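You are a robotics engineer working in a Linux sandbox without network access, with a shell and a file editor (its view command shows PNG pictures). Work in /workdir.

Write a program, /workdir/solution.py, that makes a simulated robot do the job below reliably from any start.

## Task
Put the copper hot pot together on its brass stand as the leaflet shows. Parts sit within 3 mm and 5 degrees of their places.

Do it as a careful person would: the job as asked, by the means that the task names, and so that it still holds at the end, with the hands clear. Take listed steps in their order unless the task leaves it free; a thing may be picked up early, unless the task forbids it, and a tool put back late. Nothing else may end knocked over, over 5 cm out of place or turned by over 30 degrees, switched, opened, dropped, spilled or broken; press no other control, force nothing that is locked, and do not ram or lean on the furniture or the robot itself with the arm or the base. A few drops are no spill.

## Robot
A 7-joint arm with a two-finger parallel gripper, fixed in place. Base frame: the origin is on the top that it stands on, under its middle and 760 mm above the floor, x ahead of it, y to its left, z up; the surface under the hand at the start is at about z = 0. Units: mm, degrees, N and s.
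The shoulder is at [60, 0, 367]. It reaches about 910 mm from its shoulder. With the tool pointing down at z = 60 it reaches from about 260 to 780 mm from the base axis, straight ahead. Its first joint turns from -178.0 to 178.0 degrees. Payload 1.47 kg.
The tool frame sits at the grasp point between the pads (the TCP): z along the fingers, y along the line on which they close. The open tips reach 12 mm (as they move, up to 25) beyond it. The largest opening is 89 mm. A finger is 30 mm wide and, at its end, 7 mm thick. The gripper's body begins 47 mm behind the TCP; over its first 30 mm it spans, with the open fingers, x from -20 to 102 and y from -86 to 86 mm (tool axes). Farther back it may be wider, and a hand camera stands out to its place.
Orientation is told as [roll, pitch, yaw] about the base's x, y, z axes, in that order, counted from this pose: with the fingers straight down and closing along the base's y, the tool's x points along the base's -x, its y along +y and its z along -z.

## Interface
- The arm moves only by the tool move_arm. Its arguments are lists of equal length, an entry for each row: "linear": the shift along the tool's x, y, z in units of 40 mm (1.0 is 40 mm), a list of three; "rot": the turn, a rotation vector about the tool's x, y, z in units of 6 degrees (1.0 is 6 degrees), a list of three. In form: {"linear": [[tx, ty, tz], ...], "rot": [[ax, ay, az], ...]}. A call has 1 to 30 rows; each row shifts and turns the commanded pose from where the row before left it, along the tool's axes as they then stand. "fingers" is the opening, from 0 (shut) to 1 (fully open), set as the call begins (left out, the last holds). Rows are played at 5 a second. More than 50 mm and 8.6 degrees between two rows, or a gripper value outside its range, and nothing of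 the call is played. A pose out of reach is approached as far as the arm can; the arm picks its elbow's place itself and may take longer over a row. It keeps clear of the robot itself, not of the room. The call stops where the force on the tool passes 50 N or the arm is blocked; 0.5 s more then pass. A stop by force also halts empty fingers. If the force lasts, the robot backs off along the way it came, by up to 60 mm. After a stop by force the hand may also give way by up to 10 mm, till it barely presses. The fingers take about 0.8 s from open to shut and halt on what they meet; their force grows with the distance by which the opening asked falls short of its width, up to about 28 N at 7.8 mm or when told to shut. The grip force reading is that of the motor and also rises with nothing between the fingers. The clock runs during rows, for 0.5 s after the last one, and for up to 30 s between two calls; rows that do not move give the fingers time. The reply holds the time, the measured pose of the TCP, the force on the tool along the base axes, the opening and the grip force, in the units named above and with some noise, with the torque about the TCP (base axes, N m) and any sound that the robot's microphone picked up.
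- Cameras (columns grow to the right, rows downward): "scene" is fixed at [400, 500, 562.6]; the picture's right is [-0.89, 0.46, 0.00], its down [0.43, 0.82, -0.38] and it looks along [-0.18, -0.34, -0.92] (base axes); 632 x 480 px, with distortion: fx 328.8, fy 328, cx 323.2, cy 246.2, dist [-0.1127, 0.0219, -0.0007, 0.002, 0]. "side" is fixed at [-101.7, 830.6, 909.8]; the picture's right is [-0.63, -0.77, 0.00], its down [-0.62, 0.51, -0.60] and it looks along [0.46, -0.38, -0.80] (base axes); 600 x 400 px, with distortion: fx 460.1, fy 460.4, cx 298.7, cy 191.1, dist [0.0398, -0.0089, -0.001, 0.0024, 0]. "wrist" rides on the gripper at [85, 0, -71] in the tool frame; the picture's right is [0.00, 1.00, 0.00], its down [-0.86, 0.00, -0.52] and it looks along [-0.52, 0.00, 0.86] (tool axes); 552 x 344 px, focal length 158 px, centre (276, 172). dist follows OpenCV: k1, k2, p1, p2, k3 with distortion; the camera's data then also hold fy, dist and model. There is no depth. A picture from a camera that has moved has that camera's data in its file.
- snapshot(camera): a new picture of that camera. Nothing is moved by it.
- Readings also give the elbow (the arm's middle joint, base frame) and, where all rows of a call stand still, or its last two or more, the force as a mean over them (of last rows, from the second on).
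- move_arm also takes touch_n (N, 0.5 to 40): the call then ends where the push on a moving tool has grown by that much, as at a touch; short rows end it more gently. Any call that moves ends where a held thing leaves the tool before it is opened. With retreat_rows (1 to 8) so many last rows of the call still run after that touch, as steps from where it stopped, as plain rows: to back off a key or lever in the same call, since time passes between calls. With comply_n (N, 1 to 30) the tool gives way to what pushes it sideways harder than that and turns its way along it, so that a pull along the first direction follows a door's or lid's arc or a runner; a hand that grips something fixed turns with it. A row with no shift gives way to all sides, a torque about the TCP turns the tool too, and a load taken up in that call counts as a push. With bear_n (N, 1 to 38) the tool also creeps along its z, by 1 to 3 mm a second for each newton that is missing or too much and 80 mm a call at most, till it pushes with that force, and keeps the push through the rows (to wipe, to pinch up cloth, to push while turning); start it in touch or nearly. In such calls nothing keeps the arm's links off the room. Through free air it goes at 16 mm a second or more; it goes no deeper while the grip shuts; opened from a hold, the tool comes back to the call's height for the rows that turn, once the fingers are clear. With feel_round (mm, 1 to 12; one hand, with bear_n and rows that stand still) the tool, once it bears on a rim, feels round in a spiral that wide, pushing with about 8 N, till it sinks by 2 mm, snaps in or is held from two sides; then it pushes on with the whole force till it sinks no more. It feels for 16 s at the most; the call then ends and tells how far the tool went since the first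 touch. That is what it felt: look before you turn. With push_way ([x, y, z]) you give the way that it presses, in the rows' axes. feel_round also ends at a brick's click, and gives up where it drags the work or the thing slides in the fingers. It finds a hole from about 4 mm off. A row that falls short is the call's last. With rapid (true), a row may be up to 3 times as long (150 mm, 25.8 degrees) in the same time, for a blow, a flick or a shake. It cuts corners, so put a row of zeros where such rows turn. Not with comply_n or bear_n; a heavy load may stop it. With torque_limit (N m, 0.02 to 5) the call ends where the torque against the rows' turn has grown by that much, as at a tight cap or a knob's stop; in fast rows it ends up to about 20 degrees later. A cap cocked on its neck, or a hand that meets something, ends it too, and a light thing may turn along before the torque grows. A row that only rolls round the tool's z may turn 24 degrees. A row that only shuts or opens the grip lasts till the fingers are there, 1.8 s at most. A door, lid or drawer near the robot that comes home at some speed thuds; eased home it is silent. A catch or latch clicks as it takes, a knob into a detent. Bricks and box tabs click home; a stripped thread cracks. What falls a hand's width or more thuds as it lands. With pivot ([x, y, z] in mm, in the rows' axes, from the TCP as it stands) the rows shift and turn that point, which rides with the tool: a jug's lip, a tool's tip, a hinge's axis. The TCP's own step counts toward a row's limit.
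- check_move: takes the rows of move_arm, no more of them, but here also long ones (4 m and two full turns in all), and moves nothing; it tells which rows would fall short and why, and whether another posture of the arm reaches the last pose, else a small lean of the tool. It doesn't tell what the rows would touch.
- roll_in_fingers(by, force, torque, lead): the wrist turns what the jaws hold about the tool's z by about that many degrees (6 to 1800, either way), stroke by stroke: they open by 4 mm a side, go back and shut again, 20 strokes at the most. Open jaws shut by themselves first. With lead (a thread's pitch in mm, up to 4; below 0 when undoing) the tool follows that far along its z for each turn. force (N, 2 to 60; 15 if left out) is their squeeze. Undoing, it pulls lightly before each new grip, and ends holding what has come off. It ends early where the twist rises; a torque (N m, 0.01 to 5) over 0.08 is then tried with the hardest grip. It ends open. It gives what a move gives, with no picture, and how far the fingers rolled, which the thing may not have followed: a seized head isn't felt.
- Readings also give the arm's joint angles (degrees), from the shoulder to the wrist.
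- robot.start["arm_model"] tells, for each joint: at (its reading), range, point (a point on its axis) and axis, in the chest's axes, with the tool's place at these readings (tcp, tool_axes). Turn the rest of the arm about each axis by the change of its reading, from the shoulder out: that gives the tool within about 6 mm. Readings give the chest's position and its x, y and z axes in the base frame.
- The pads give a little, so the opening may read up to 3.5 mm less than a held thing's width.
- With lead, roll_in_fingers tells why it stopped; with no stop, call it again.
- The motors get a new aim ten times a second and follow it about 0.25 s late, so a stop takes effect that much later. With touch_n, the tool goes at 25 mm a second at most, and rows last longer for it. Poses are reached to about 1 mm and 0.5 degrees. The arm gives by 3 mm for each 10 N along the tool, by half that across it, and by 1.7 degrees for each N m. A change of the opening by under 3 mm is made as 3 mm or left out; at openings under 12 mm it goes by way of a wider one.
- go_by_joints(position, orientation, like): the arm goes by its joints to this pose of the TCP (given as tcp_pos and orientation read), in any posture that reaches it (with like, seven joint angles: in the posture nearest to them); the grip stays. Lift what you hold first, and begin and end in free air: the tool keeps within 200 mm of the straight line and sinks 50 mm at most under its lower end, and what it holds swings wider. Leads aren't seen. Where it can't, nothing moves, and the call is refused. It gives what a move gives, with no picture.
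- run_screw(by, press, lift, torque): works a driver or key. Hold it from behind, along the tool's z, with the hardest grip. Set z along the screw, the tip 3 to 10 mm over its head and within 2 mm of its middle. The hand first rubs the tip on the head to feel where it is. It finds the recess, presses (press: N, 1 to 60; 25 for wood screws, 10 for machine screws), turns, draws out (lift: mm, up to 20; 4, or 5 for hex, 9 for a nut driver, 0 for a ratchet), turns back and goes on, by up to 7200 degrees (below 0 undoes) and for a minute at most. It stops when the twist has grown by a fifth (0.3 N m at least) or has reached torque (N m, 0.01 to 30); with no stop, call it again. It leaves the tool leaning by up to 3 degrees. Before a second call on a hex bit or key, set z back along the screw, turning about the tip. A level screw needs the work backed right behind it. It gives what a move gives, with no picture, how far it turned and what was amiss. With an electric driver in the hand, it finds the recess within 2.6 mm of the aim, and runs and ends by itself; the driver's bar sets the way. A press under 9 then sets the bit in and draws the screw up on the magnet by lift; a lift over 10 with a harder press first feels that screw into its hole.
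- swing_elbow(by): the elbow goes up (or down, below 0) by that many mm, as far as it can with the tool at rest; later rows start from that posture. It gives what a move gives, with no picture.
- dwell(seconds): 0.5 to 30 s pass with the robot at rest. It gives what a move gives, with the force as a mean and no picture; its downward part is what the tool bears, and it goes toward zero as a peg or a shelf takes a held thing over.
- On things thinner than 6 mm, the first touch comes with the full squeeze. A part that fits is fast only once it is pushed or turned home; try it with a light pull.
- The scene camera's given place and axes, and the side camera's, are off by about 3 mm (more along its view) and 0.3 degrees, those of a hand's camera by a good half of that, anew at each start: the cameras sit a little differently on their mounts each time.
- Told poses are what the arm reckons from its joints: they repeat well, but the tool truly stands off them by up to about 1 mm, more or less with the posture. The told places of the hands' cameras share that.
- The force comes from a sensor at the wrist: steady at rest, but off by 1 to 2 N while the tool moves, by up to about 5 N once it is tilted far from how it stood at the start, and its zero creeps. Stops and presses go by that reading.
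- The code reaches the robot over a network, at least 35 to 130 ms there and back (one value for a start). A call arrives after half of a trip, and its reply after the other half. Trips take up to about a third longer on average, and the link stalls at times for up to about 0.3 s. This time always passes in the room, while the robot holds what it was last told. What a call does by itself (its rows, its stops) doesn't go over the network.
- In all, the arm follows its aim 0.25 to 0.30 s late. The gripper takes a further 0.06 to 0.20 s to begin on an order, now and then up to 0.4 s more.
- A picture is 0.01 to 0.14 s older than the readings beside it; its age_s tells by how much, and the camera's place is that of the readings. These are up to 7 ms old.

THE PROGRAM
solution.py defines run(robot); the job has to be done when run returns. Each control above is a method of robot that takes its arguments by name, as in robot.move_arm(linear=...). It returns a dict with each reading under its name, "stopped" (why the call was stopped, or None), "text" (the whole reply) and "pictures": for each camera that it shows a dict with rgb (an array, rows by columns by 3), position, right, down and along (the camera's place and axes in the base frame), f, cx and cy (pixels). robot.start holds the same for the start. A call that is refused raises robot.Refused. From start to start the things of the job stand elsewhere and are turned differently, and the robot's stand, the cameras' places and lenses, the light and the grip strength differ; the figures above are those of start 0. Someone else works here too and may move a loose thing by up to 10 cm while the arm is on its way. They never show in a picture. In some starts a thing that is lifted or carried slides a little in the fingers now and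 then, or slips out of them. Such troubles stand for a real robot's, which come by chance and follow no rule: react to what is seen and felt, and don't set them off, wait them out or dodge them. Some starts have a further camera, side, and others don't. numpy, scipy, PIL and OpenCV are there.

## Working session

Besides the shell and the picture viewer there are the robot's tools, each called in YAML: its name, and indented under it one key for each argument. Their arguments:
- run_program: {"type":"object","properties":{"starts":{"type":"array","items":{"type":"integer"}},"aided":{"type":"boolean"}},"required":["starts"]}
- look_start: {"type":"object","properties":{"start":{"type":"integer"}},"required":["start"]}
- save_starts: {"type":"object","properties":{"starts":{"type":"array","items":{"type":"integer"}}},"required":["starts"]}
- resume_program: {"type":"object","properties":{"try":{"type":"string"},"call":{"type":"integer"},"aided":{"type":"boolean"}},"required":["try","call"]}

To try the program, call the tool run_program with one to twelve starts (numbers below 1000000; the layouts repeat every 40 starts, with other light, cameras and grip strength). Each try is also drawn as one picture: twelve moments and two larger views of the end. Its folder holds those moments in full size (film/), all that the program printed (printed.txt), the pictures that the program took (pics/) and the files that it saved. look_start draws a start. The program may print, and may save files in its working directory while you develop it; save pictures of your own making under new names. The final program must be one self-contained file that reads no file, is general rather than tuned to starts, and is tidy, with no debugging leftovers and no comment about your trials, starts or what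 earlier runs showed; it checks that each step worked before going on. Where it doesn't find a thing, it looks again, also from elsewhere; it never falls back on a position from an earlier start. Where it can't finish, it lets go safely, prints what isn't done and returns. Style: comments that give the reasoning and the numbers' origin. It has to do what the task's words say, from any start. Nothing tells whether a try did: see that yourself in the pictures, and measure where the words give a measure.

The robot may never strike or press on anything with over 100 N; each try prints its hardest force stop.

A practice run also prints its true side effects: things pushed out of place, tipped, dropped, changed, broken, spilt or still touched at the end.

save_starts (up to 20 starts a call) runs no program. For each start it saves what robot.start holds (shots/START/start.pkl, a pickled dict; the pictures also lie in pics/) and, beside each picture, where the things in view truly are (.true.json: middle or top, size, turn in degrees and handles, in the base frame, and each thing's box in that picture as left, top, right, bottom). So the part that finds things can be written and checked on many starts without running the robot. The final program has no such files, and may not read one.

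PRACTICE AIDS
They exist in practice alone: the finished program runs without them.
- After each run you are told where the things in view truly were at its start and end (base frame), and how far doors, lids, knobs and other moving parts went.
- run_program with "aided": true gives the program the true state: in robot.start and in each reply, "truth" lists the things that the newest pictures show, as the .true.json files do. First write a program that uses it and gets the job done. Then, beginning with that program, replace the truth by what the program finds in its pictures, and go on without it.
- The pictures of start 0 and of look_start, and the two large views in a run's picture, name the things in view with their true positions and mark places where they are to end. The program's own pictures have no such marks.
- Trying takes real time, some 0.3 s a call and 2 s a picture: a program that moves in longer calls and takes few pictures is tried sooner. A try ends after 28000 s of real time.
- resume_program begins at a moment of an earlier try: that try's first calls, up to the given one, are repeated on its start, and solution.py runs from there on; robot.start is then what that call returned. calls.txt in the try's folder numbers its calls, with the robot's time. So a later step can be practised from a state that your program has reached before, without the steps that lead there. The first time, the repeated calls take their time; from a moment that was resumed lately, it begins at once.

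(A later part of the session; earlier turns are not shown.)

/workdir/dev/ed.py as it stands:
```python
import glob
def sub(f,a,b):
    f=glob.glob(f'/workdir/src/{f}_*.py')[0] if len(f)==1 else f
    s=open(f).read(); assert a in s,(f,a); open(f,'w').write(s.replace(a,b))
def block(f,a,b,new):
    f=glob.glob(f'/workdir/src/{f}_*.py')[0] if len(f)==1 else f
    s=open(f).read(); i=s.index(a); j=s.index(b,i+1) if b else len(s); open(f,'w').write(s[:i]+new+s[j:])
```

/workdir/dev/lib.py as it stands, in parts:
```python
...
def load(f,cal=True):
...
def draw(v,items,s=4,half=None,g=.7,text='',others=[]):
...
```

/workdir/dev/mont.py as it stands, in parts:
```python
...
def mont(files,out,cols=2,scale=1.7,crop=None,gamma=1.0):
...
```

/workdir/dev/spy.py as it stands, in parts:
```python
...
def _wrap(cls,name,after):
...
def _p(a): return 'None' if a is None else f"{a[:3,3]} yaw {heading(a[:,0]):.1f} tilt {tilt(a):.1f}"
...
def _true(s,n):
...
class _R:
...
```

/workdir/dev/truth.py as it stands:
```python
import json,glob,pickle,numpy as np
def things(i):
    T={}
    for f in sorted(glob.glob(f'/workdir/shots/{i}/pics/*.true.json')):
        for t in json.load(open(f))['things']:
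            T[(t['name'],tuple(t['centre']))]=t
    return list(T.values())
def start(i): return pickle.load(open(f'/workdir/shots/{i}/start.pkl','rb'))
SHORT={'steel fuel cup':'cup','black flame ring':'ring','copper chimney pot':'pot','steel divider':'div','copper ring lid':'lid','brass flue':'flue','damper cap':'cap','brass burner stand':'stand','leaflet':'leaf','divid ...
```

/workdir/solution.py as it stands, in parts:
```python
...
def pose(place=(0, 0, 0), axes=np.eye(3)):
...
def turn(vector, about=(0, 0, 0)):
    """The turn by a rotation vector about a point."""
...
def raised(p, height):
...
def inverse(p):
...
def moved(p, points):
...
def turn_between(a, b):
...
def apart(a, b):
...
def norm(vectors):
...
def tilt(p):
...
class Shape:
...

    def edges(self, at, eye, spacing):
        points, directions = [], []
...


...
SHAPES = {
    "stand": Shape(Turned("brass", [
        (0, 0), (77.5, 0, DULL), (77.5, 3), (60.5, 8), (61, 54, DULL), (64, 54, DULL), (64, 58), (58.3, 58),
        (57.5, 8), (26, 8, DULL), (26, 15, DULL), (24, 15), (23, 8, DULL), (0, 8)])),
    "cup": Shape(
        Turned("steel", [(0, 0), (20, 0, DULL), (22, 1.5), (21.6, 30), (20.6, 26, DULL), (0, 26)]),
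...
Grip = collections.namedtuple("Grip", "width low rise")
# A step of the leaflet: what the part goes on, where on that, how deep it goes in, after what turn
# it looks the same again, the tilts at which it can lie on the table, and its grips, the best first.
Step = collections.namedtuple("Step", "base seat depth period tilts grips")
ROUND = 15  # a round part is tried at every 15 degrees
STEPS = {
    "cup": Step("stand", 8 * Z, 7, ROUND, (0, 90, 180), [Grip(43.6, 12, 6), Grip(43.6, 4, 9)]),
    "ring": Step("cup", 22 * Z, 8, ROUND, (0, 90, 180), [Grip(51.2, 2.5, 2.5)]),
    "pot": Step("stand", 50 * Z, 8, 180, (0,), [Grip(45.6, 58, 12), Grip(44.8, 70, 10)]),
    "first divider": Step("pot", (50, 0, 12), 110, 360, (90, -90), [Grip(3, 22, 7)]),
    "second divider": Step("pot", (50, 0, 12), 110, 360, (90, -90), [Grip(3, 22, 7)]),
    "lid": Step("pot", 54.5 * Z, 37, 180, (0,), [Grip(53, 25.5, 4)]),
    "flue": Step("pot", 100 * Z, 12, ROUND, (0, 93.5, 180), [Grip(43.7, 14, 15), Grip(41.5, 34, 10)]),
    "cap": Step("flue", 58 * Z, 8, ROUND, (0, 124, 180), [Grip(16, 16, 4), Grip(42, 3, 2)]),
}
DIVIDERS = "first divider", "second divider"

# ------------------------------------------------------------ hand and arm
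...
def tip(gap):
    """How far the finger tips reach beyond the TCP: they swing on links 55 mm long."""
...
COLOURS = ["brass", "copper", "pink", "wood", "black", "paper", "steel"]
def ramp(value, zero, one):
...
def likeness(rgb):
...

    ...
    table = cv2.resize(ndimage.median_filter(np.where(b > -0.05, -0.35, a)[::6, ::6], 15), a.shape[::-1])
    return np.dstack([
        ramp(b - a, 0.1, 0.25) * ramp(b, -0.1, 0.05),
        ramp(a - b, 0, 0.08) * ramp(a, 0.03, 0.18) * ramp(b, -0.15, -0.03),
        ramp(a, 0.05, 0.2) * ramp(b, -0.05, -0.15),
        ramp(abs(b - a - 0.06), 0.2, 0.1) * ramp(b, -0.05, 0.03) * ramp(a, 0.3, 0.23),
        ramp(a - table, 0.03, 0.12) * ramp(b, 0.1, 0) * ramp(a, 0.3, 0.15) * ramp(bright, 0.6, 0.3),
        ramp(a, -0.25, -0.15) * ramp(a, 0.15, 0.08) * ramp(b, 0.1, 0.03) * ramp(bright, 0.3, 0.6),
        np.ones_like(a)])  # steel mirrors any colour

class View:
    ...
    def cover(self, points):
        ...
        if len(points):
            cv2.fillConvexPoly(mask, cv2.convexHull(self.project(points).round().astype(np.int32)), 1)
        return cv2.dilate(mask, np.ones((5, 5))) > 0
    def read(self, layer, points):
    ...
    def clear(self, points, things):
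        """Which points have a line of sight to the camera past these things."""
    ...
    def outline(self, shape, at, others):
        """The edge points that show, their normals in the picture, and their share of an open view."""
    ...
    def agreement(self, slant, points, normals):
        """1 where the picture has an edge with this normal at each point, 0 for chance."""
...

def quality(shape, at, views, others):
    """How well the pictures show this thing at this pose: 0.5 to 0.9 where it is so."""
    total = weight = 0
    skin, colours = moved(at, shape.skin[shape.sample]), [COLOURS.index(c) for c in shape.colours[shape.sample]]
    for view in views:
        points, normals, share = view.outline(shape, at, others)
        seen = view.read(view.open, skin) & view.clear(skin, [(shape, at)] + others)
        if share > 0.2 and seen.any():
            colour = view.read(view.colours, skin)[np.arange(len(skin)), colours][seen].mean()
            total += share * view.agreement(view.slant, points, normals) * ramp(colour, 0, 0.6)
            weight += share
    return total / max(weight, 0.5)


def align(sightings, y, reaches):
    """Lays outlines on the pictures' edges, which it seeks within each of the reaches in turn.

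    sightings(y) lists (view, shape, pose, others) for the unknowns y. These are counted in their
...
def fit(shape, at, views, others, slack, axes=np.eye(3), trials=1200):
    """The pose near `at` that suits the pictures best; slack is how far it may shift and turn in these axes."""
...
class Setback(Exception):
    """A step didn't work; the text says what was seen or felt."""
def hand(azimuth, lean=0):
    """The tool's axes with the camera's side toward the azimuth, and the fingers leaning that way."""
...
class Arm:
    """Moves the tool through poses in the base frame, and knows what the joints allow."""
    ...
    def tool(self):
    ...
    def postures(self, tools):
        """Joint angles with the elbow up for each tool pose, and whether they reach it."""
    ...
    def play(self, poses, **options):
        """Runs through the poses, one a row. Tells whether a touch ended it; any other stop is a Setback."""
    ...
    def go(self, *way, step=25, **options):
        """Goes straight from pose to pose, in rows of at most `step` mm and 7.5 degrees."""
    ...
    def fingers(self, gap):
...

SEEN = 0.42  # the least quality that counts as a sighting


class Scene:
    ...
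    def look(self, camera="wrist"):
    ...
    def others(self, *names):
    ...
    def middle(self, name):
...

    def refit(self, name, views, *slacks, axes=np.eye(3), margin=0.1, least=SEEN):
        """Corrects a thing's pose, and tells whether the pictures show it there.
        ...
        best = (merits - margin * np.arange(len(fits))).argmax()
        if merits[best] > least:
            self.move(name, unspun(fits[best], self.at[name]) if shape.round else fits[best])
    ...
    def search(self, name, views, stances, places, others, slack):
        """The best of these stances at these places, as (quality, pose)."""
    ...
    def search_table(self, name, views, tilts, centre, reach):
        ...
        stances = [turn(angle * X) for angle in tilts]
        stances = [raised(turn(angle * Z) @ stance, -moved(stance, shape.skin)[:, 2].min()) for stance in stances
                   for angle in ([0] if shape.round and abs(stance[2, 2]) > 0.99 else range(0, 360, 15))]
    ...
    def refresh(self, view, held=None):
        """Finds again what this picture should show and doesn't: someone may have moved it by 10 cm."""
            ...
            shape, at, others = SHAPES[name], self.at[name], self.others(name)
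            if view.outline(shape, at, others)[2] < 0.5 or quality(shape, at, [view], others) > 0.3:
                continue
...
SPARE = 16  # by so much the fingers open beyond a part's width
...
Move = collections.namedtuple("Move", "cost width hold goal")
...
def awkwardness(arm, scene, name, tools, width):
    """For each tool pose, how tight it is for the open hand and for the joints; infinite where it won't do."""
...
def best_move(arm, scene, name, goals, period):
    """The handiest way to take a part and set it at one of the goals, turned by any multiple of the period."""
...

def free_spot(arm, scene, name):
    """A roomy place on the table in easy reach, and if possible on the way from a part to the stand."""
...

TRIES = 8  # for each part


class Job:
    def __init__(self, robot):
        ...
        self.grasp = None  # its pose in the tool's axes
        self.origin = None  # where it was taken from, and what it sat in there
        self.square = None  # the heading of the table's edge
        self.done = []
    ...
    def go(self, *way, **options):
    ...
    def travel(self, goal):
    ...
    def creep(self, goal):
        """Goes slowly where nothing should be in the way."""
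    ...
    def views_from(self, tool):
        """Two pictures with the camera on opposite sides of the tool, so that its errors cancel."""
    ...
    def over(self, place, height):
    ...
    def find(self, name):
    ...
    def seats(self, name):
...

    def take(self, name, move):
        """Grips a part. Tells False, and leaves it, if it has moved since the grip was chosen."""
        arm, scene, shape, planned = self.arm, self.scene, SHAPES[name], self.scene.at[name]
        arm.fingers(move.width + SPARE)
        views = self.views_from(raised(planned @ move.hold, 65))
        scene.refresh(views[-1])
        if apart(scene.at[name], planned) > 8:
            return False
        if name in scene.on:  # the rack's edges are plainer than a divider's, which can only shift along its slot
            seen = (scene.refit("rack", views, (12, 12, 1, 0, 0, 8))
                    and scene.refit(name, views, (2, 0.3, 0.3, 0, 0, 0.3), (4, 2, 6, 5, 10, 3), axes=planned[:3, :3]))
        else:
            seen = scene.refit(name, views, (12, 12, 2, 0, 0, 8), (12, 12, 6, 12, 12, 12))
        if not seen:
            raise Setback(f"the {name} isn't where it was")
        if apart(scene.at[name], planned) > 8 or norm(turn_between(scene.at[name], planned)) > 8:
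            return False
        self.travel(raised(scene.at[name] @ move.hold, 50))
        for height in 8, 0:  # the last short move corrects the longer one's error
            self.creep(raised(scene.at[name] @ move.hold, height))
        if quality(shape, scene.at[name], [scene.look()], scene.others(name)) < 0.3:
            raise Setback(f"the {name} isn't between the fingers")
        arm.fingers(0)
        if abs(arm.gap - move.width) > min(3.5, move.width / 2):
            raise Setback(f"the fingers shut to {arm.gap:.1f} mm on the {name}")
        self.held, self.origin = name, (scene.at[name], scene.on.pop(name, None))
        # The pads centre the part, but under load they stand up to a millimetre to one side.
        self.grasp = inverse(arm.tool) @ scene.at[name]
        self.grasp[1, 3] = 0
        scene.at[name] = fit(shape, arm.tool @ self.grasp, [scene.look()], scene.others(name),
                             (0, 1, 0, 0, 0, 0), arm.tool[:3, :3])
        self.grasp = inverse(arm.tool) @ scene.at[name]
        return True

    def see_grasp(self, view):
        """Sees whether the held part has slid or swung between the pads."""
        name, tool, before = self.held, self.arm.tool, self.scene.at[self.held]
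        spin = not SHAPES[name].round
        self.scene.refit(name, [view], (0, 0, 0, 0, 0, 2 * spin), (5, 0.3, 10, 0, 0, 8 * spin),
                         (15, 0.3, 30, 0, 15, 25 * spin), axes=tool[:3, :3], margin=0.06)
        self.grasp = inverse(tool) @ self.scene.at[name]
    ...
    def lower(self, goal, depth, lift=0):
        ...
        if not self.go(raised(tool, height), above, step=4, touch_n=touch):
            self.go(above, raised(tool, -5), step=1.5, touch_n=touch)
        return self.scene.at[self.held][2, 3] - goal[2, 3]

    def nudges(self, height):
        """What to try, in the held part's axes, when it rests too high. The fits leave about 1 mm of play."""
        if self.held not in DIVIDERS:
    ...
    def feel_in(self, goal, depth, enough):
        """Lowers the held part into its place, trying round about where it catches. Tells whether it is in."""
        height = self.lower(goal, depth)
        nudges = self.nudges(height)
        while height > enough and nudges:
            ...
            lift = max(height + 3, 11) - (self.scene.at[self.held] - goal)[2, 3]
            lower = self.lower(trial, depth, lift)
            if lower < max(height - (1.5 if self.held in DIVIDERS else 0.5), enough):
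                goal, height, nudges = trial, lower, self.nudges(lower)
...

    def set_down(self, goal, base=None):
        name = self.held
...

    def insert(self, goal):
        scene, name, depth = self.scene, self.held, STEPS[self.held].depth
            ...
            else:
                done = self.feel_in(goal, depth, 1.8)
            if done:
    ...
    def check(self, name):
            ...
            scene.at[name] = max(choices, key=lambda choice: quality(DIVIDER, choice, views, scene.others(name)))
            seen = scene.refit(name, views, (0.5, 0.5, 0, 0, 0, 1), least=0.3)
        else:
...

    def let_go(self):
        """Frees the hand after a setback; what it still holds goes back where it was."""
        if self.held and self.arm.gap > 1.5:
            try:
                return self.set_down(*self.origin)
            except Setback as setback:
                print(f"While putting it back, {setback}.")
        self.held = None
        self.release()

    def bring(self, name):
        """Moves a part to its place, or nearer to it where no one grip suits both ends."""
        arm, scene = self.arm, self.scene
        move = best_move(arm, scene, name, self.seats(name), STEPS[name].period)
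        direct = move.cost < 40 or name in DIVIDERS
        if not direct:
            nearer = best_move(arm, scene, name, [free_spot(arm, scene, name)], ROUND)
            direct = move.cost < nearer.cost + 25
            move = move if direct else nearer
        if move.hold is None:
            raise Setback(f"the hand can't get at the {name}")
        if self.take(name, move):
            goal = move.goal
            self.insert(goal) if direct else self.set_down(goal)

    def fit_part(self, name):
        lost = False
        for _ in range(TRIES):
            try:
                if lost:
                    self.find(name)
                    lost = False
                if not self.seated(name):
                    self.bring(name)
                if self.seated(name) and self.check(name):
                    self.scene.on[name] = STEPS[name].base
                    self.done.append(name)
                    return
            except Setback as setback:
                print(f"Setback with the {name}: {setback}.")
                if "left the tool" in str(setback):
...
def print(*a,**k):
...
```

```bash
cd /workdir; grep -h "flue" runs/020_start25/log.txt | head -16 | cut -c1-170; echo; grep -h "flue" runs/020_start17/log.txt | head -16 | cut -c1-170; echo; grep -h "cup" runs/020_start17/log.txt | head -26 | cut -c1-170; echo; grep -h "cup" runs/020_start21/log.txt | cut -c1-130 | head -50
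```

```text
[004 t18 c14] search flue 0.71 [356.9 356.3   0. ] yaw 0.4 tilt 0.0
[050 t396 c156] move flue 0.0 43.7 ('lean 0', [5.0, -4.0], '[529.9  41.8 149.9] yaw -35.5 tilt 0.0')
[052 t417 c162] refit flue True [0.84, 0.84] [-0.5 -0.6 -0.2] [0. 0. 0.]
[054 t428 c168] take flue True q 0.75 gap 44.2 [0.4, -0.4, 0.5]
[055 t434 c170] refit flue True [0.54, 0.56, 0.59] [0. 0. 0.] [0. 0. 0.]
[055 t434 c170] HOVER flue true-bel [ 0.6  1.1 -0.1] tilt 0 yaw 3
[055 t441 c172] lower flue -0.0 [-0.4, -0.2, 0.7] True gap 44.2 off [-0.  -0.2]
[057 t453 c178] refit flue False [0.38, 0.38] [ 0.1 -2.5 -0.6] [-2.5 -0.2  0.1]
[057 t453 c178] SAY Setback with the flue: the flue isn't seen in its place.
[059 t471 c184] search flue 0 None
[059 t471 c184] search flue 0.04 [587.3 -50.5  23. ] yaw -53.0 tilt 93.5
[059 t471 c184] search flue 0 None
[065 t500 c202] search flue 0.11 [ 596.9 -173.1    0. ] yaw -0.1 tilt 0.0
[065 t500 c202] search flue 0.04 [ 609.3 -167.7   23. ] yaw -135.3 tilt 93.5
[065 t500 c202] search flue 0.05 [ 581.6 -125.8   66. ] yaw -0.0 tilt 180.0
[067 t523 c206] refit flue False [0.39, 0.39] [ 1.2 -1.   0.3] [-1.  -1.1  0.2]

[004 t17 c14] search flue 0.73 [524.5  -5.    0. ] yaw 0.6 tilt 0.0
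[057 t421 c176] move flue 0.0 43.7 ('lean 0', [-1.0, -2.0], '[ 452.5 -296.3  149.8] yaw -35.4 tilt 0.0')
[059 t441 c182] refit flue True [0.77, 0.78] [1.6 2.2 0.6] [ 0.  0. -0.]
[061 t451 c188] take flue True q 0.78 gap 44.0 [-0.4, -0.5, 0.2]
[062 t457 c190] refit flue True [0.7, 0.71, 0.71] [0. 0. 0.] [0. 0. 0.]
[062 t457 c190] HOVER flue true-bel [ 1.1 -0.3  0.4] tilt 0 yaw 44
[062 t462 c192] lower flue 0.8 [0.2, 0.0, 0.7] True gap 44.0 off [-0.  0.]
[064 t474 c198] refit flue False [0.41, 0.39] [-0.9 -1.8 -0. ] [-0.9  0.6  0.2]
[064 t474 c198] SAY Setback with the flue: the flue isn't seen in its place.
[066 t491 c204] search flue 0.01 [ 534.2 -165.8    0. ] yaw -0.0 tilt 0.0
[066 t491 c204] search flue 0 None
[066 t491 c204] search flue 0.0 [ 532.3 -229.1   66. ] yaw -0.0 tilt 180.0
[072 t518 c222] search flue 0.13 [ 374.7 -524.8    0. ] yaw -0.1 tilt 0.0
[072 t518 c222] search flue 0.11 [ 337.5 -516.5   23. ] yaw 53.7 tilt 93.5
[072 t518 c222] search flue 0.18 [ 368.9 -527.4   66. ] yaw -0.0 tilt 180.0
[072 t518 c222] move flue 0.0 43.7 ('lean 0', [3.0, -2.0], '[ 452.6 -296.6  150.9] yaw 84.9 tilt 0.0')

[004 t17 c14] search cup 0.83 [ 600.3 -246.3    0. ] yaw -0.3 tilt 0.0
[008 t59 c24] move cup 10.5 43.6 ('lean 0', [6.0, -2.0], '[ 453.1 -295.7    7.9] yaw -4.8 tilt 0.0')
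[010 t70 c29] refit cup True [0.79, 0.8] [1.4 2.8 0.1] [0. 0. 0.]
[011 t78 c33] SAY Setback with the cup: the cup isn't between the fingers.
[013 t90 c39] search cup 0.78 [ 572.6 -333.2    0. ] yaw 0.4 tilt 0.0
[013 t90 c39] search cup 0.32 [ 581.8 -314.2   22. ] yaw -28.5 tilt 90.0
[013 t90 c39] search cup 0.75 [ 572.3 -333.2   29. ] yaw 0.3 tilt 180.0
[013 t90 c39] move cup inf None False
[013 t90 c39] move cup inf None False
[013 t90 c39] SAY Setback with the cup: the hand can't get at the cup.
[015 t108 c45] search cup 0.88 [ 572.2 -333.4    0. ] yaw 0.8 tilt 0.0
[015 t108 c45] search cup 0.34 [ 550.5 -335.7   22. ] yaw 97.4 tilt 90.0
[015 t108 c45] search cup 0.79 [ 572.9 -334.4   29. ] yaw 0.1 tilt 180.0
[015 t108 c45] move cup 10.5 43.6 ('lean 0', [-4.0, -2.0], '[ 453.1 -295.7    7.9] yaw -4.8 tilt 0.0')
[017 t124 c50] refit cup True [0.82, 0.82] [ 0.1 -0.1  0.5] [0. 0. 0.]
[019 t133 c56] take cup True q 0.74 gap 43.7 [-0.1, -0.3, 0.3]
[020 t136 c58] refit cup True [0.37, 0.77, 0.79] [ 4.  -3.  -2.9] [0. 0. 0.]
[020 t136 c58] SAY The cup has slid by 6 mm in the fingers.
[020 t136 c58] HOVER cup true-bel [ 1.2  0.1 -0.9] tilt 2 yaw 78
[020 t142 c60] lower cup 0.8 [-0.1, -0.3, 0.1] True gap 43.7 off [-0.4  0.1]
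[022 t154 c66] refit cup True [0.85, 0.85] [-0.1  0.1  0.7] [ 0.  0. -0.]
[022 t154 c66] CHECK cup True [-0.2  0.2  0.6] [ 0.  0. -0.] true-bel [-0.2 -1.   0.1] tilt 0 yaw 78 -4.8

[004 t19 c14] search cup 0.76 [671.5 128.2   0. ] yaw -0.1 tilt 0.0
[008 t65 c24] move cup 10.5 43.6 ('lean 0', [-3.0, -5.0], '[530.4  39.7   8.2] yaw -5.0 tilt 0.0')
[010 t77 c29] refit cup True [0.8, 0.8] [-2.1 -0.3  0.3] [ 0.  0. -0.]
[012 t87 c35] take cup True q 0.68 gap 43.6 [-0.1, 0.3, 0.4]
[013 t90 c37] refit cup True [0.76, 0.8, 0.82] [0. 0. 0.] [0. 0. 0.]
[013 t90 c37] HOVER cup true-bel [ 0.  -0.6  0.3] tilt 0 yaw -110
[013 t97 c39] lower cup 2.4 [-0.2, 0.3, 0.5] True gap 43.6 off [ 0.5 -0.2]
[013 t101 c42] lower cup 2.7 [-0.6, 0.2, 0.4] True gap 43.6 off [-0.7 -0.2]
[013 t106 c45] lower cup 2.5 [-0.6, -0.1, 0.7] True gap 43.6 off [-0.  -0.3]
[013 t111 c48] lower cup 2.5 [-0.2, 0.4, 0.5] True gap 43.6 off [0.6 0.3]
[013 t116 c51] lower cup 3.6 [3.0, 0.5, -1.6] True gap 43.6 off [ 1.1 -0.4]
[013 t120 c54] lower cup 5.1 [1.0, 2.2, 0.4] True gap 43.6 off [ 0.3 -0.6]
[013 t124 c57] lower cup 6.0 [-0.2, 0.2, -0.6] True gap 43.6 off [ 0.4 -0.5]
[013 t128 c60] lower cup 7.0 [-0.2, 0.3, -0.4] True gap 43.6 off [-0.6 -0.1]
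[013 t132 c63] lower cup 7.6 [-0.2, 0.2, -0.6] True gap 43.2 off [0.6 0.3]
[013 t136 c66] lower cup 5.9 [-0.4, 0.2, -0.3] True gap 43.2 off [0.1 0.8]
[013 t141 c69] lower cup 2.1 [0.5, -0.1, 0.8] True gap 43.2 off [1.1 1. ]
[013 t146 c72] lower cup 4.7 [2.2, 0.2, 0.5] True gap 43.2 off [1.3 0.9]
[013 t150 c75] lower cup 5.9 [1.1, 1.4, 0.3] True gap 43.2 off [ 0.9 -0. ]
[013 t155 c78] lower cup 5.8 [0.9, 1.7, 0.1] True gap 43.2 off [ 0.8 -0.8]
[013 t159 c81] lower cup 6.5 [0.1, 1.6, -0.1] True gap 43.2 off [ 0.2 -0.9]
[013 t163 c84] lower cup 7.5 [0.0, 0.5, -0.4] True gap 43.2 off [-0.4 -0.2]
[014 t165 c86] refit cup True [0.76, 0.75, 0.77] [0. 0. 0.] [0. 0. 0.]
[014 t165 c86] HOVER cup true-bel [ 0.1 -1.3  0.9] tilt 3 yaw -107
[014 t170 c88] lower cup 2.2 [-0.2, 0.5, 0.7] True gap 43.2 off [0.4 0.1]
[014 t175 c91] lower cup 2.4 [-0.5, 0.1, 0.4] True gap 43.2 off [-0.  -0.8]
[014 t180 c94] lower cup 2.1 [-0.3, 0.2, 0.6] True gap 43.2 off [-0.5  0.7]
[014 t184 c97] lower cup 2.4 [0.2, 0.3, 0.4] True gap 43.2 off [0.3 0.7]
[014 t189 c100] lower cup 2.1 [2.3, 0.1, 0.1] True gap 43.2 off [ 1.  -0.4]
[014 t194 c103] lower cup 4.7 [-0.3, 2.4, 0.3] True gap 43.2 off [ 0.3 -0.8]
[014 t198 c106] lower cup 5.3 [-0.5, 1.2, 0.6] True gap 43.2 off [ 0.1 -0.5]
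[014 t202 c109] lower cup 6.4 [-1.0, 0.4, -0.2] True gap 43.2 off [-0.8 -0.6]
[014 t207 c112] lower cup 2.4 [-1.0, -0.2, 0.3] True gap 43.2 off [-1.   0.3]
[014 t212 c115] lower cup 2.2 [-0.4, -0.5, 0.6] True gap 43.2 off [-0.4  0.8]
[014 t216 c118] lower cup 4.8 [1.8, -1.6, -0.9] True gap 43.2 off [0.4 1.2]
[014 t221 c121] lower cup 5.6 [1.3, -0.4, -0.1] True gap 43.2 off [0.7 0.5]
[014 t225 c124] lower cup 5.4 [0.9, 1.1, 0.4] True gap 43.2 off [ 1.2 -0.7]
[014 t230 c127] lower cup 6.4 [0.7, 1.8, 0.4] True gap 43.2 off [ 0.4 -1.2]
[014 t234 c130] lower cup 5.7 [0.1, 1.9, -0.1] True gap 43.2 off [ 0.3 -1.5]
[014 t238 c133] lower cup 7.2 [-0.4, 0.5, -0.4] True gap 43.2 off [-0.3 -0.6]
[014 t238 c133] SAY Setback with the cup: the cup doesn't go down into its place.
[014 t245 c136] lower cup 2.0 [0.3, 0.4, 0.3] True gap 43.2 off [-0.4  0.1]
[016 t258 c142] search cup 0.79 [669.5 127.1  -0. ] yaw 0.2 tilt 0.0
[016 t258 c142] search cup 0.35 [660.4 144.4  22. ] yaw 26.9 tilt 90.0
[016 t258 c142] search cup 0.71 [669.7 126.4  29. ] yaw 0.2 tilt 180.0
[016 t258 c142] move cup 10.5 43.6 ('lean 0', [-3.0, -5.0], '[530.4  39.7   8.2] yaw -5.0 tilt 0.0')
[018 t272 c147] refit cup True [0.78, 0.77] [0.  0.1 0.4] [ 0.  0. -0.]
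[020 t282 c153] take cup True q 0.68 gap 43.6 [0.0, 0.2, 0.2]
[021 t286 c155] refit cup True [0.81, 0.82, 0.79] [0. 0. 0.] [0. 0. 0.]
[021 t286 c155] HOVER cup true-bel [-0.2 -1.3  0.3] tilt 0 yaw -107
```

```bash
cd /workdir && python - <<'E'
import sys; sys.path.insert(0,'dev')
from lib import *
ims=[]
for r,i in ('020_start25',56),('020_start17',63),('020_start23',56):
    v=load(f'runs/{r}/v_{i:03d}'); at=v.d['at']
    ims.append(draw(v,[('flue',at['flue'])],4.5,50,text=v.name))
for r,i in ('020_start25',56),('020_start17',63),('020_start23',56):
    v=load(f'runs/{r}/v_{i:03d}'); at=v.d['at']; v.rgb=np.dstack([v.colours[...,1],v.colours[...,0],v.colours[...,4]])*255
    ims.append(draw(v,[('flue',at['flue'])],4.5,50,text=v.name))
mont(ims,'/tmp/m.png',3,1)
E
```

```text
(no output)
```

View /tmp/m.png

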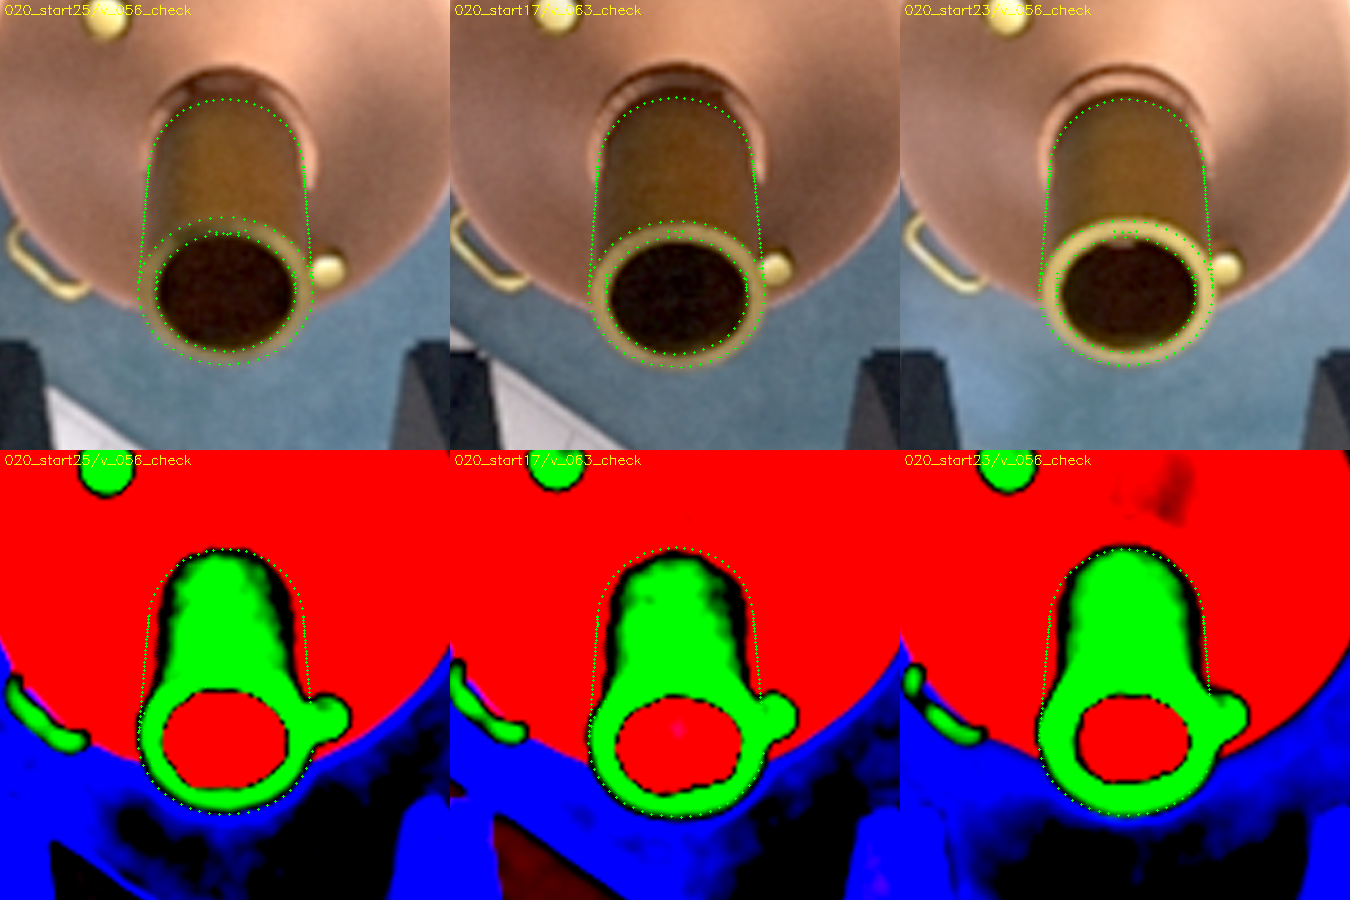

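```bash
cd /workdir && cat > dev/qs.py <<'E'
import re,sys,glob,collections,numpy as np
D=collections.defaultdict(list)
for L in sorted(glob.glob(f'/workdir/runs/{sys.argv[1]}/log.txt')):
    ls=open(L).read().split('\n')
    for i,l in enumerate(ls):
        m=re.search(r'refit ([a-z ]+) (True|False) \[([-\d., ]+)\]',l)
        if m:
            who=glob.glob(L[:-7]+'v_'+l[1:4]+'*')[0].split('_')[-1][:-4]
            D[who,m[1].split()[-1]].append(max(eval(m[3]+',')))
        m=re.search(r'take ([a-z ]+) True q ([\d.]+)',l)
        if m: D['between',m[1].split()[-1]].append(float(m[2]))
        m=re.search(r'^\[004.*search (\w+) ([\d.]+)',l)
        if m: D['survey',m[1]].append(float(m[2]))
for w in sorted({k[0] for k in D}): print(w,'; '.join(f"{k[1]} {min(v):.2f}/{np.median(v):.2f}" for k,v in D.items() if k[0]==w))
E
python dev/qs.py '020*'
cat > dev/x1.py <<'E'

def run(robot):
    np.set_printoptions(precision=1,suppress=True)
    import pickle
    robot.start.setdefault('arm_model',None)
    arm=Arm.__new__(Arm); arm.robot=robot; arm.reading=robot.start
    t0=raised(arm.tool,0)
    arm.go(raised(t0,-70),step=3,touch_n=4); t0=t0.copy(); t0[2,3]=arm.tool[2,3]; print('z0',t0[2,3])
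    def show(s): print(s,(arm.tool-t0)[:3,3],turn_between(t0,arm.tool),arm.reading['force'],arm.reading['time'],end=' | ')
    for off in (0,0),(1.2,0),(-1.5,0),(0,2),(0,-2.5),(2.5,0),(0,0):
        t=pose((*off,0))@t0
        arm.go(raised(arm.tool,8),step=4); arm.go(raised(t,8),step=4)
        arm.go(raised(t,-7),step=1.5,touch_n=4); show(f'{off} touch')
        try: arm.play([arm.tool]*6,bear_n=3)
        except Setback as s: print(s)
        show('bear')
        try: arm.play([arm.tool]*8,bear_n=5,comply_n=1)
        except Setback as s: print(s)
        show('comply'); print()
    print(arm.reading['text'])
E
cat src/*.py dev/x1.py > solution.py
```

```text
between cup 0.58/0.74; ring 0.60/0.67; pot 0.70/0.76; divider 0.43/0.58; lid 0.73/0.86; flue 0.65/0.78; cap 0.64/0.74
check stand 0.00/0.85; cup 0.83/0.85; ring 0.70/0.74; pot 0.47/0.73; divider 0.41/0.48; lid 0.75/0.79; flue 0.35/0.41; cap 0.67/0.76
insert cup 0.74/0.80; ring 0.66/0.69; pot 0.73/0.78; lid 0.73/0.81; flue 0.57/0.68; cap 0.34/0.40
refresh flue 0.37/0.37; pot 0.80/0.80
survey leaflet 0.54/0.76; stand 0.77/0.81; pot 0.64/0.69; lid 0.75/0.80; rack 0.59/0.68; cup 0.72/0.77; flue 0.59/0.78; cap 0.51/0.59; ring 0.56/0.67
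take cup 0.75/0.80; ring 0.66/0.73; pot 0.81/0.82; rack 0.75/0.82; divider 0.57/0.62; lid 0.80/0.85; flue 0.78/0.87; cap 0.86/0.89
```

resume_program:
  try: "020_start21"
  call: 37
  aided: true

```text
start 21: the program ran to its end; ended at 161 s after 36 calls; force stops 0; side effects: hp cup is still touched; picture: runs/021_start21/film.png
truly, at the start (base frame, mm): steel fuel cup middle [669.0, 129.0, 15.0], turned -105.0 degrees; black flame ring middle [787.0, -48.0, 10.0], turned -63.0 degrees; copper chimney pot middle [640.0, -159.0, 56.0], turned 39.0 degrees; steel divider middle [558.0, 255.0, 27.0], turned -48.0 degrees; steel divider middle [522.0, 223.0, 27.0], turned 132.0 degrees; copper ring lid middle [277.0, 184.0, 19.0], turned 118.0 degrees; brass flue middle [415.0, 266.0, 33.0], turned 134.0 degrees; damper cap middle [356.0, 351.0, 15.0], turned 139.0 degrees; divider rack middle [540.0, 239.0, 9.0], turned 132.0 degrees; brass burner stand middle [530.0, 41.0, 29.0], turned 130.0 degrees
truly, at the end (base frame, mm): steel fuel cup middle [530.0, 41.0, 24.0], turned -107.0 degrees; black flame ring middle [787.0, -48.0, 10.0], turned -63.0 degrees; copper chimney pot middle [640.0, -159.0, 56.0], turned 39.0 degrees; steel divider middle [558.0, 255.0, 27.0], turned -48.0 degrees; steel divider middle [522.0, 223.0, 27.0], turned 132.0 degrees; copper ring lid middle [277.0, 184.0, 19.0], turned 118.0 degrees; brass flue middle [415.0, 266.0, 33.0], turned 134.0 degrees; damper cap middle [356.0, 351.0, 15.0], turned 139.0 degrees; brass burner stand middle [530.0, 41.0, 29.0], turned 130.0 degrees; divider rack middle [540.0, 239.0, 9.0], turned 132.0 degrees; leaflet middle [374.0, -269.0, 133.0], turned 131.0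 degrees
z0 45.6
(0, 0) touch [0.6 0.6 0. ] [ 0.  -0.   0.1] [0.2, 0.5, 0.6] 100.3 | bear [ 0.8  0.4 -0.1] [ 0.1 -0.1  0.1] [-0.7, 1.7, 2.6] 102.4 | comply [ 0.7  0.3 -0.2] [ 0.1 -0.3 -0. ] [0.1, 1.1, 4.3] 104.9 | 
(1.2, 0) touch [ 1.2  0.3 -0.1] [0. 0. 0.] [-0.5, 0.6, 0.3] 109.7 | bear [ 1.2  0.3 -0.2] [ 0.  -0.1  0. ] [-1.3, 0.4, 2.7] 111.8 | comply [ 1.1  0.4 -0.3] [ 0.1 -0.3 -0. ] [-0.2, 0.3, 4.4] 114.3 | 
(-1.5, 0) touch [0.2 0.6 1.6] [ 0.2 -0.3  0.1] [2.9, 0.6, -1.5] 118.9 | bear [0.1 0.6 0. ] [ 0.1 -0.4  0. ] [2.5, 0.7, 2.1] 121.0 | comply [0.2 0.6 0. ] [ 0.2 -0.3  0. ] [1.8, 0.3, 2.5] 123.5 | 
(0, 2) touch [ 0.5  1.5 -0.1] [ 0.  -0.1  0.1] [-0.1, -0.1, 0.8] 128.3 | bear [ 0.6  1.5 -0.1] [ 0.1 -0.2  0.1] [-1.4, 0.1, 2.8] 130.4 | comply [ 0.5  1.4 -0.2] [ 0.1 -0.4  0. ] [-0.8, 0.0, 4.1] 132.9 | 
(0, -2.5) touch [ 0.6 -1.1  4.2] [0.2 0.1 0.1] [0.0, 1.3, -0.1] 137.6 | bear [ 0.8 -1.1  4. ] [ 0.2 -0.1  0.1] [0.4, 2.8, 1.4] 139.7 | comply [ 0.4  0.4 -0.2] [0.2 0.  0.1] [-1.6, 1.2, 4.8] 142.2 | 
(2.5, 0) touch [3.2 0.5 6.1] [ 0.1 -0.4  0. ] [-0.1, 0.3, -0.6] 146.2 | bear [1.7 0.7 0.2] [ 0.2 -0.2  0.1] [-3.5, 1.5, 0.6] 148.3 | comply [ 1.   1.  -0.5] [ 0.2 -1.  -0. ] [-1.1, 0.3, 3.8] 150.9 | 
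(0, 0) touch [0.6 0.6 0.1] [-0.3  0.4  0. ] [0.0, 0.8, 0.8] 156.0 | bear [0.3 0.7 0. ] [-0.1  0.2  0.1] [1.6, 2.2, 1.9] 158.1 | comply [0.4 0.7 0. ] [-0.2  0.3  0. ] [-1.0, 0.7, 5.6] 160.6 | 
time: 160.6
tcp_pos: [529.9, 40.9, 45.6]
orientation: [0.2, -0.3, -169.9]
force: [-1.0, 0.7, 5.6]
mean force: [-0.43, 1.07, 4.71]
ft_torque: [0.05, -0.09, 0.02]
finger_gap: 43.6
grip_force: 27.3
joint angles: [6.4, 32.7, -1.3, 126.4, 1.2, 21.1, -5.9]
elbow: [261.0, 22.1, 584.9]
joints allow a turn about the tool's z of: [220.0, -210.0]
chest position: [0.2, -0.0, 367.1]
chest axes: [[1.0, 0.0, 0.0001], [0.0, 1.0, 0.0], [-0.0001, 0.0, 1.0]]
```

```bash
cd /workdir && cat > /tmp/e.py <<'E'
import sys; sys.path.insert(0,'dev')
from ed import *
block('c','# A step of the leaflet:','DIVIDERS = ','''# A step of the leaflet: what the part goes on, where on that, how deep it goes in, after what turn
# it looks the same again, the tilts at which it can rest on the table, its grips, the best first,
# and the width and height of the waist by which it is picked up when it has fallen over.
Step = collections.namedtuple("Step", "base seat depth period tilts grips waist")
ROUND = 15  # a round part is tried at every 15 degrees
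STEPS = {
    "cup": Step("stand", 8 * Z, 7, ROUND, (0, 90, 180), [Grip(43.6, 12, 6), Grip(43.6, 4, 9)], (43.6, 18)),
    "ring": Step("cup", 22 * Z, 8, ROUND, (0, 90, 180), [Grip(51.2, 2.5, 2.5)], (51.2, 5)),
    "pot": Step("stand", 50 * Z, 8, 180, (0,), [Grip(45.6, 58, 12), Grip(44.8, 70, 10)], (44, 85)),
    "first divider": Step("pot", (50, 0, 12), 110, 360, (90, -90), [Grip(3, 22, 7)], (52, 31)),
    "second divider": Step("pot", (50, 0, 12), 110, 360, (90, -90), [Grip(3, 22, 7)], (52, 31)),
    "lid": Step("pot", 54.5 * Z, 37, 180, (0,), [Grip(53, 25.5, 4)], (53, 33)),
    "flue": Step("pot", 100 * Z, 12, ROUND, (0, 93.5, 180), [Grip(43.7, 14, 15), Grip(41.5, 34, 10)], (42.5, 31)),
    "cap": Step("flue", 58 * Z, 8, ROUND, (0, 124, 180), [Grip(16, 16, 4), Grip(42, 3, 2)], (42, 9)),
}
''')
sub('d','''    return np.dstack([
        ramp(b - a''','''    pink = ramp(a, 0.05, 0.2) * ramp(b, -0.05, -0.15)
    return np.dstack([
        ramp(b - a''')
sub('d','''        ramp(a, 0.05, 0.2) * ramp(b, -0.05, -0.15),
''','''        pink,
''')
sub('d','''np.ones_like(a)])  # steel mirrors any colour''','''1 - 2 * pink])  # steel mirrors any colour, but is never mistaken for the fuel''')
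block('d','def quality(','def align(','''def quality(shape, at, views, others):
    """How well the pictures show this thing at this pose: 0.45 to 0.9 where it is so."""
    total = weight = 0
    skin, colours = moved(at, shape.skin[shape.sample]), shape.colours[shape.sample]
    for view in views:
        points, normals, share = view.outline(shape, at, others)
        seen = view.read(view.open, skin) & view.clear(skin, [(shape, at)] + others)
        telling = seen & (colours != "steel")
        if share > 0.2 and seen.any():
            alike = view.read(view.colours, skin)[np.arange(len(skin)), [COLOURS.index(c) for c in colours]]
            colour = alike[telling if telling.sum() > 10 else seen].mean()
            total += share * view.agreement(view.slant, points, normals) * ramp(colour, 0, 0.5)
            weight += share
    return total / max(weight, 0.5)


''')
sub('b','''    def edges(self, at, eye, spacing):''','''    def grounded(self, at):
        """That pose, shifted up or down till the thing touches the table."""
        return raised(at, -moved(at, self.skin)[:, 2].min())

    def edges(self, at, eye, spacing):''')
sub('f','''raised(turn(angle * Z) @ stance, -moved(stance, shape.skin)[:, 2].min()) for''','''shape.grounded(turn(angle * Z) @ stance) for''')
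sub('g','''def free_spot(''','''def pinch(frame, width):
    """The tool's pose with these axes and the pads on their origin, as near the pads' middle as the table allows."""
    corner = np.array([-16 * np.sign(frame[2, 0]), 0, tip(width)])  # the lowest one
    inward = np.array([0, 0, tip(width) - 8]) - corner
    return frame @ pose(-corner - inward * min((frame[2, 3] - 1.6) / (frame[2, :3] @ inward), 1))


def righting_move(arm, scene, name, spot):
    """How to stand up a part that has fallen over: the hand leans one way to take it, and the other to set it down.

    Where that is too far a turn, it is left at 75 degrees. From there the ring and the cap tip
    upright, and the cup and the flue settle on their sides.
    """
    shape, at, (width, height) = SHAPES[name], scene.at[name], STEPS[name].waist
    picks = [(spin, at @ pose(height * Z) @ hand(spin, lean))
             for spin in ((90, 270) if name in DIVIDERS else range(0, 360, ROUND)) for lean in range(0, 360, 15)]
    picks = [(spin, pinch(frame, width)) for spin, frame in picks if tilt(frame) > 110 and abs(frame[2, 1]) < 0.4]

    def costs(tools):  # steep leans, and fingers that don't close level, are the least sure
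        return awkwardness(arm, scene, name, tools, width) + [30 * t[2, 0] ** 4 + 60 * abs(t[2, 1]) for t in tools]

    best, taking = Move(np.inf, None, None, None), costs([tool for _, tool in picks]) if picks else []
    for slants in (0,), (75, -75):
        for (spin, tool), cost in zip(picks, taking):
            if cost < best.cost:
                goals = [shape.grounded(spot @ turn(angle * Z) @ turn(slant * Y) @ turn(-spin * Z))
                         for angle in range(0, 360, ROUND) for slant in slants]
                totals = cost + costs(goals @ inverse(at) @ tool)
                if totals.min() < best.cost:
                    best = Move(totals.min(), width, inverse(at) @ tool, goals[totals.argmin()])
        if best.hold is not None or not shape.round:
            return best
    return best


def free_spot(''')
block('h','    def take(','    def see_grasp(','''    def take(self, name, move):
        """Grips a part. Tells False, and leaves it, if it has moved since the grip was chosen."""
        arm, scene, shape, planned = self.arm, self.scene, SHAPES[name], self.scene.at[name]
        arm.fingers(move.width + SPARE)
        lying = tilt(planned) > FALLEN
        views = self.views_from(self.over(scene.middle(name), 90) if lying else raised(planned @ move.hold, 65))
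        scene.refresh(views[-1])
        if apart(scene.at[name], planned) > 8:
            return False
        if name in scene.on:  # the rack's edges are plainer than a divider's, which can only shift along its slot
            seen = (scene.refit("rack", views, (12, 12, 1, 0, 0, 8))
                    and scene.refit(name, views, (2, 0.3, 0.3, 0, 0, 0.3), (4, 2, 6, 5, 10, 3), axes=planned[:3, :3]))
        else:
            seen = scene.refit(name, views, (12, 12, 1, 0, 0, 8), (12, 12, 6, 12, 12, 12))
        if not seen:
            raise Setback(f"the {name} isn't where it was")
        if apart(scene.at[name], planned) > 8 or norm(turn_between(scene.at[name], planned)) > 8:
            return False
        self.travel(raised(scene.at[name] @ move.hold, 50))
        for height in 8, 0:  # the last short move corrects the longer one's error
            self.creep(raised(scene.at[name] @ move.hold, height))
        if lying and name in DIVIDERS:  # it is only 3 mm thick, so the table is felt; the tips sink 2 mm as they shut
            self.go(raised(arm.tool, -8), step=0.6, touch_n=3)
            self.go(raised(arm.tool, 2))
        if not lying and quality(shape, scene.at[name], [scene.look()], scene.others(name)) < 0.3:
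            raise Setback(f"the {name} isn't between the fingers")
        arm.fingers(0)
        if abs(arm.gap - move.width) > min(3.5, move.width / 2):
            raise Setback(f"the fingers shut to {arm.gap:.1f} mm on the {name}")
        self.held = name
        scene.on.pop(name, None)
        # The pads centre the part, but under load they stand up to a millimetre to one side.
        self.grasp = inverse(arm.tool) @ scene.at[name]
        self.grasp[1, 3] = 0
        scene.at[name] = fit(shape, arm.tool @ self.grasp, [scene.look()], scene.others(name),
                             (0, 1, 0, 0, 0, 0), arm.tool[:3, :3])
        self.grasp = inverse(arm.tool) @ scene.at[name]
        return True

''')
sub('h','''        self.origin = None  # where it was taken from, and what it sat in there
''','')
sub('h','''TRIES = 8  # for each part
''','''TRIES = 12  # for each part; standing up one that has fallen over takes up to three
FALLEN = 40  # the tilt beyond which a part is stood up on the table before it is fitted
''')
sub('h','''            self.go(above, raised(tool, -5), step=1.5, touch_n=touch)
''','''            if not self.go(above, raised(tool, -12), step=1.5, touch_n=touch):
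                raise Setback(f"the {self.held} meets nothing to rest on")
''')
block('h','    def nudges(','    def nudges(self, h' if 0 else '        """What to try','''    def ease_in(self, goal, depth, lift=0):
        """As lower; then a light push that gives way sideways lets a round part slide down its seat's chamfer."""
        height = self.lower(goal, depth, lift)
        if self.held not in DIVIDERS and 1 < height < 7:
            self.arm.play([self.arm.tool] * 8, bear_n=5, comply_n=1, push_way=(-self.arm.tool[2, :3]).tolist())
            self.scene.at[self.held] = self.arm.tool @ self.grasp
        return self.scene.at[self.held][2, 3] - goal[2, 3]

    def nudges(self, height):
''')
sub('h','''        height = self.lower(goal, depth)
        nudges''','''        height = self.ease_in(goal, depth)
        nudges''')
sub('h','''            lower = self.lower(trial, depth, lift)
            if lower < max(height - (1.5 if self.held in DIVIDERS else 0.5), enough):''','''            lower = self.ease_in(trial, depth, lift)
            if lower < max(height - 1.5, enough):''')
sub('h','self.feel_in(goal, depth, 1.8)','self.feel_in(goal, depth, 3)')
block('h','    def set_down(','    def insert(','''    def set_down(self, goal):
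        name = self.held
        self.travel(goal @ inverse(self.grasp))
        self.lower(goal, 3)
        self.release()
        self.scene.at[name] = goal

''')
block('h','    def let_go(','def run(','''    def let_go(self):
        """Frees the hand after a setback; what it still holds is stood on the table."""
        arm, scene = self.arm, self.scene
        if self.held and arm.gap > 1.5:
            goals = free_spot(arm, scene, self.held) @ [turn(angle * Z) for angle in range(0, 360, ROUND)]
            try:
                return self.set_down(goals[awkwardness(arm, scene, self.held, goals @ self.grasp, arm.gap).argmin()])
            except Setback as setback:
                print(f"While it was being set down, {setback}.")
        self.held = None
        self.release()

    def bring(self, name):
        """Moves a part to its place; or first stands it up, or nearer by where no one grip suits both ends."""
        arm, scene = self.arm, self.scene
        spot, lying, direct = free_spot(arm, scene, name), tilt(scene.at[name]) > FALLEN, False
        if lying:
            move = righting_move(arm, scene, name, spot)
        else:
            move = best_move(arm, scene, name, self.seats(name), STEPS[name].period)
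            direct = move.cost < 40 or (name in DIVIDERS and move.hold is not None)
            if not direct:
                nearer = best_move(arm, scene, name, [spot], ROUND)
                direct = move.cost < nearer.cost + 25
                move = move if direct else nearer
        if move.hold is None:
            raise Setback(f"the hand can't get at the {name}")
        if self.take(name, move):
            self.insert(move.goal) if direct else self.set_down(move.goal)
            if lying:
                self.find(name)

    def fit_part(self, name):
        lost = False
        for _ in range(TRIES):
            try:
                if lost:
                    self.find(name)
                    lost = False
                if not self.seated(name):
                    self.bring(name)
                if self.seated(name) and self.check(name):
                    self.scene.on[name] = STEPS[name].base
                    self.done.append(name)
                    return
            except Setback as setback:
                print(f"Setback with the {name}: {setback}.")
                if "left the tool" in str(setback):
                    self.held = None
                self.let_go()
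                lost = True
        raise Setback(f"the {name} isn't in its place after {TRIES} tries")


''')
sub('f','''            cv2.fillConvexPoly''' if 0 else '''SEEN = 0.42  # the least quality that counts as a sighting
''','''SEEN = 0.42  # the least quality that counts as a sighting
THERE = 0.3  # the least that confirms a thing where it is expected; an empty place gives up to 0.2
''')
sub('f','margin=0.1, least=SEEN','margin=0.1'); sub('f','merits[best] > least','merits[best] > THERE'); sub('f','others) > 0.3:','others) > THERE:')
sub('h',', least=0.3',''); sub('h','others(name)) < 0.3:','others(name)) < THERE:')
E
python /tmp/e.py
cat > dev/drop.py <<'E'

# ---- development harness: lets parts go in mid-carry, to practise the recovery
_g0=_R.__getattr__
def _g1(s,n):
    g=_g0(s,n)
    def h(**k):
        j=_S.get('job'); rng=_S.setdefault('rng',np.random.default_rng([_SEED,int(s.start['pictures']['wrist']['rgb'].sum())]))
        if n=='move_arm' and j.held in _DROP and 'fingers' not in k and len(k['linear'])>6:
            _DROP.remove(j.held); N=len(k['linear']); r=int(rng.integers(_ROWS[0],min(_ROWS[1],N-3)+1)) if _ROWS[0]>=0 else N+int(rng.integers(*_ROWS))
            g(linear=k['linear'][:r],rot=k['rot'][:r])
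            g(linear=k['linear'][r:r+3],rot=k['rot'][r:r+3],fingers=(_S['arm'].gap+5)/89)
            o=dict(g(linear=[[0,0,0]],rot=[[0,0,0]])); o['stopped']='stopped in row 1: the held thing left the tool; x'; log('INJECT',j.held,r,N,o['tcp_pos']); return o
        return g(**k)
    return h
_R.__getattr__=_g1
_fp=Job.fit_part
def _fp2(s,n):
    if n not in _ONLY: return
    try: _fp(s,n)
    except Setback as e: print('FAILED',e)
Job.fit_part=_fp2
E
cat >> dev/spy.py <<'E'
_wrap(globals(),'righting_move',lambda r,pre,arm,s,n,*a:log('right',n,round(r.cost,1),r.hold is not None and (180-tilt(s.at[n]@r.hold).round(),180-tilt(r.goal@r.hold).round(),arm.postures([s.at[n]@r.hold,r.goal@r.hold])[0][:,4:].round().tolist(),_p(r.goal))))
_find=Job.find
def _find2(s,n):
    t=time.process_time()
    try: _find(s,n)
    finally: log('FIND',n,_p(s.scene.at[n]),_true(s,n),'cpu',round(time.process_time()-t))
Job.find=_find2
E
cat > dev/mk.sh <<'E'
#!/bin/bash
# mk.sh [only] [drop] [rows] [seed] [tries]
cd /workdir; cat src/*.py dev/spy.py > solution.py
if [ -n "$1" ]; then cat dev/drop.py >> solution.py
echo "_ONLY=[n for n in STEPS if any(k in n for k in '$1'.split(','))]; _DROP=[n for n in STEPS if any(k in n for k in '$2'.split(','))]; _ROWS=($3); _SEED=${4:-0}; TRIES=${5:-6}" >> solution.py; fi
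python -m py_compile solution.py
E
chmod +x dev/mk.sh; dev/mk.sh pot,div,flue,cap div,flue,cap 3,16 0 2
```

```text
(no output)
```

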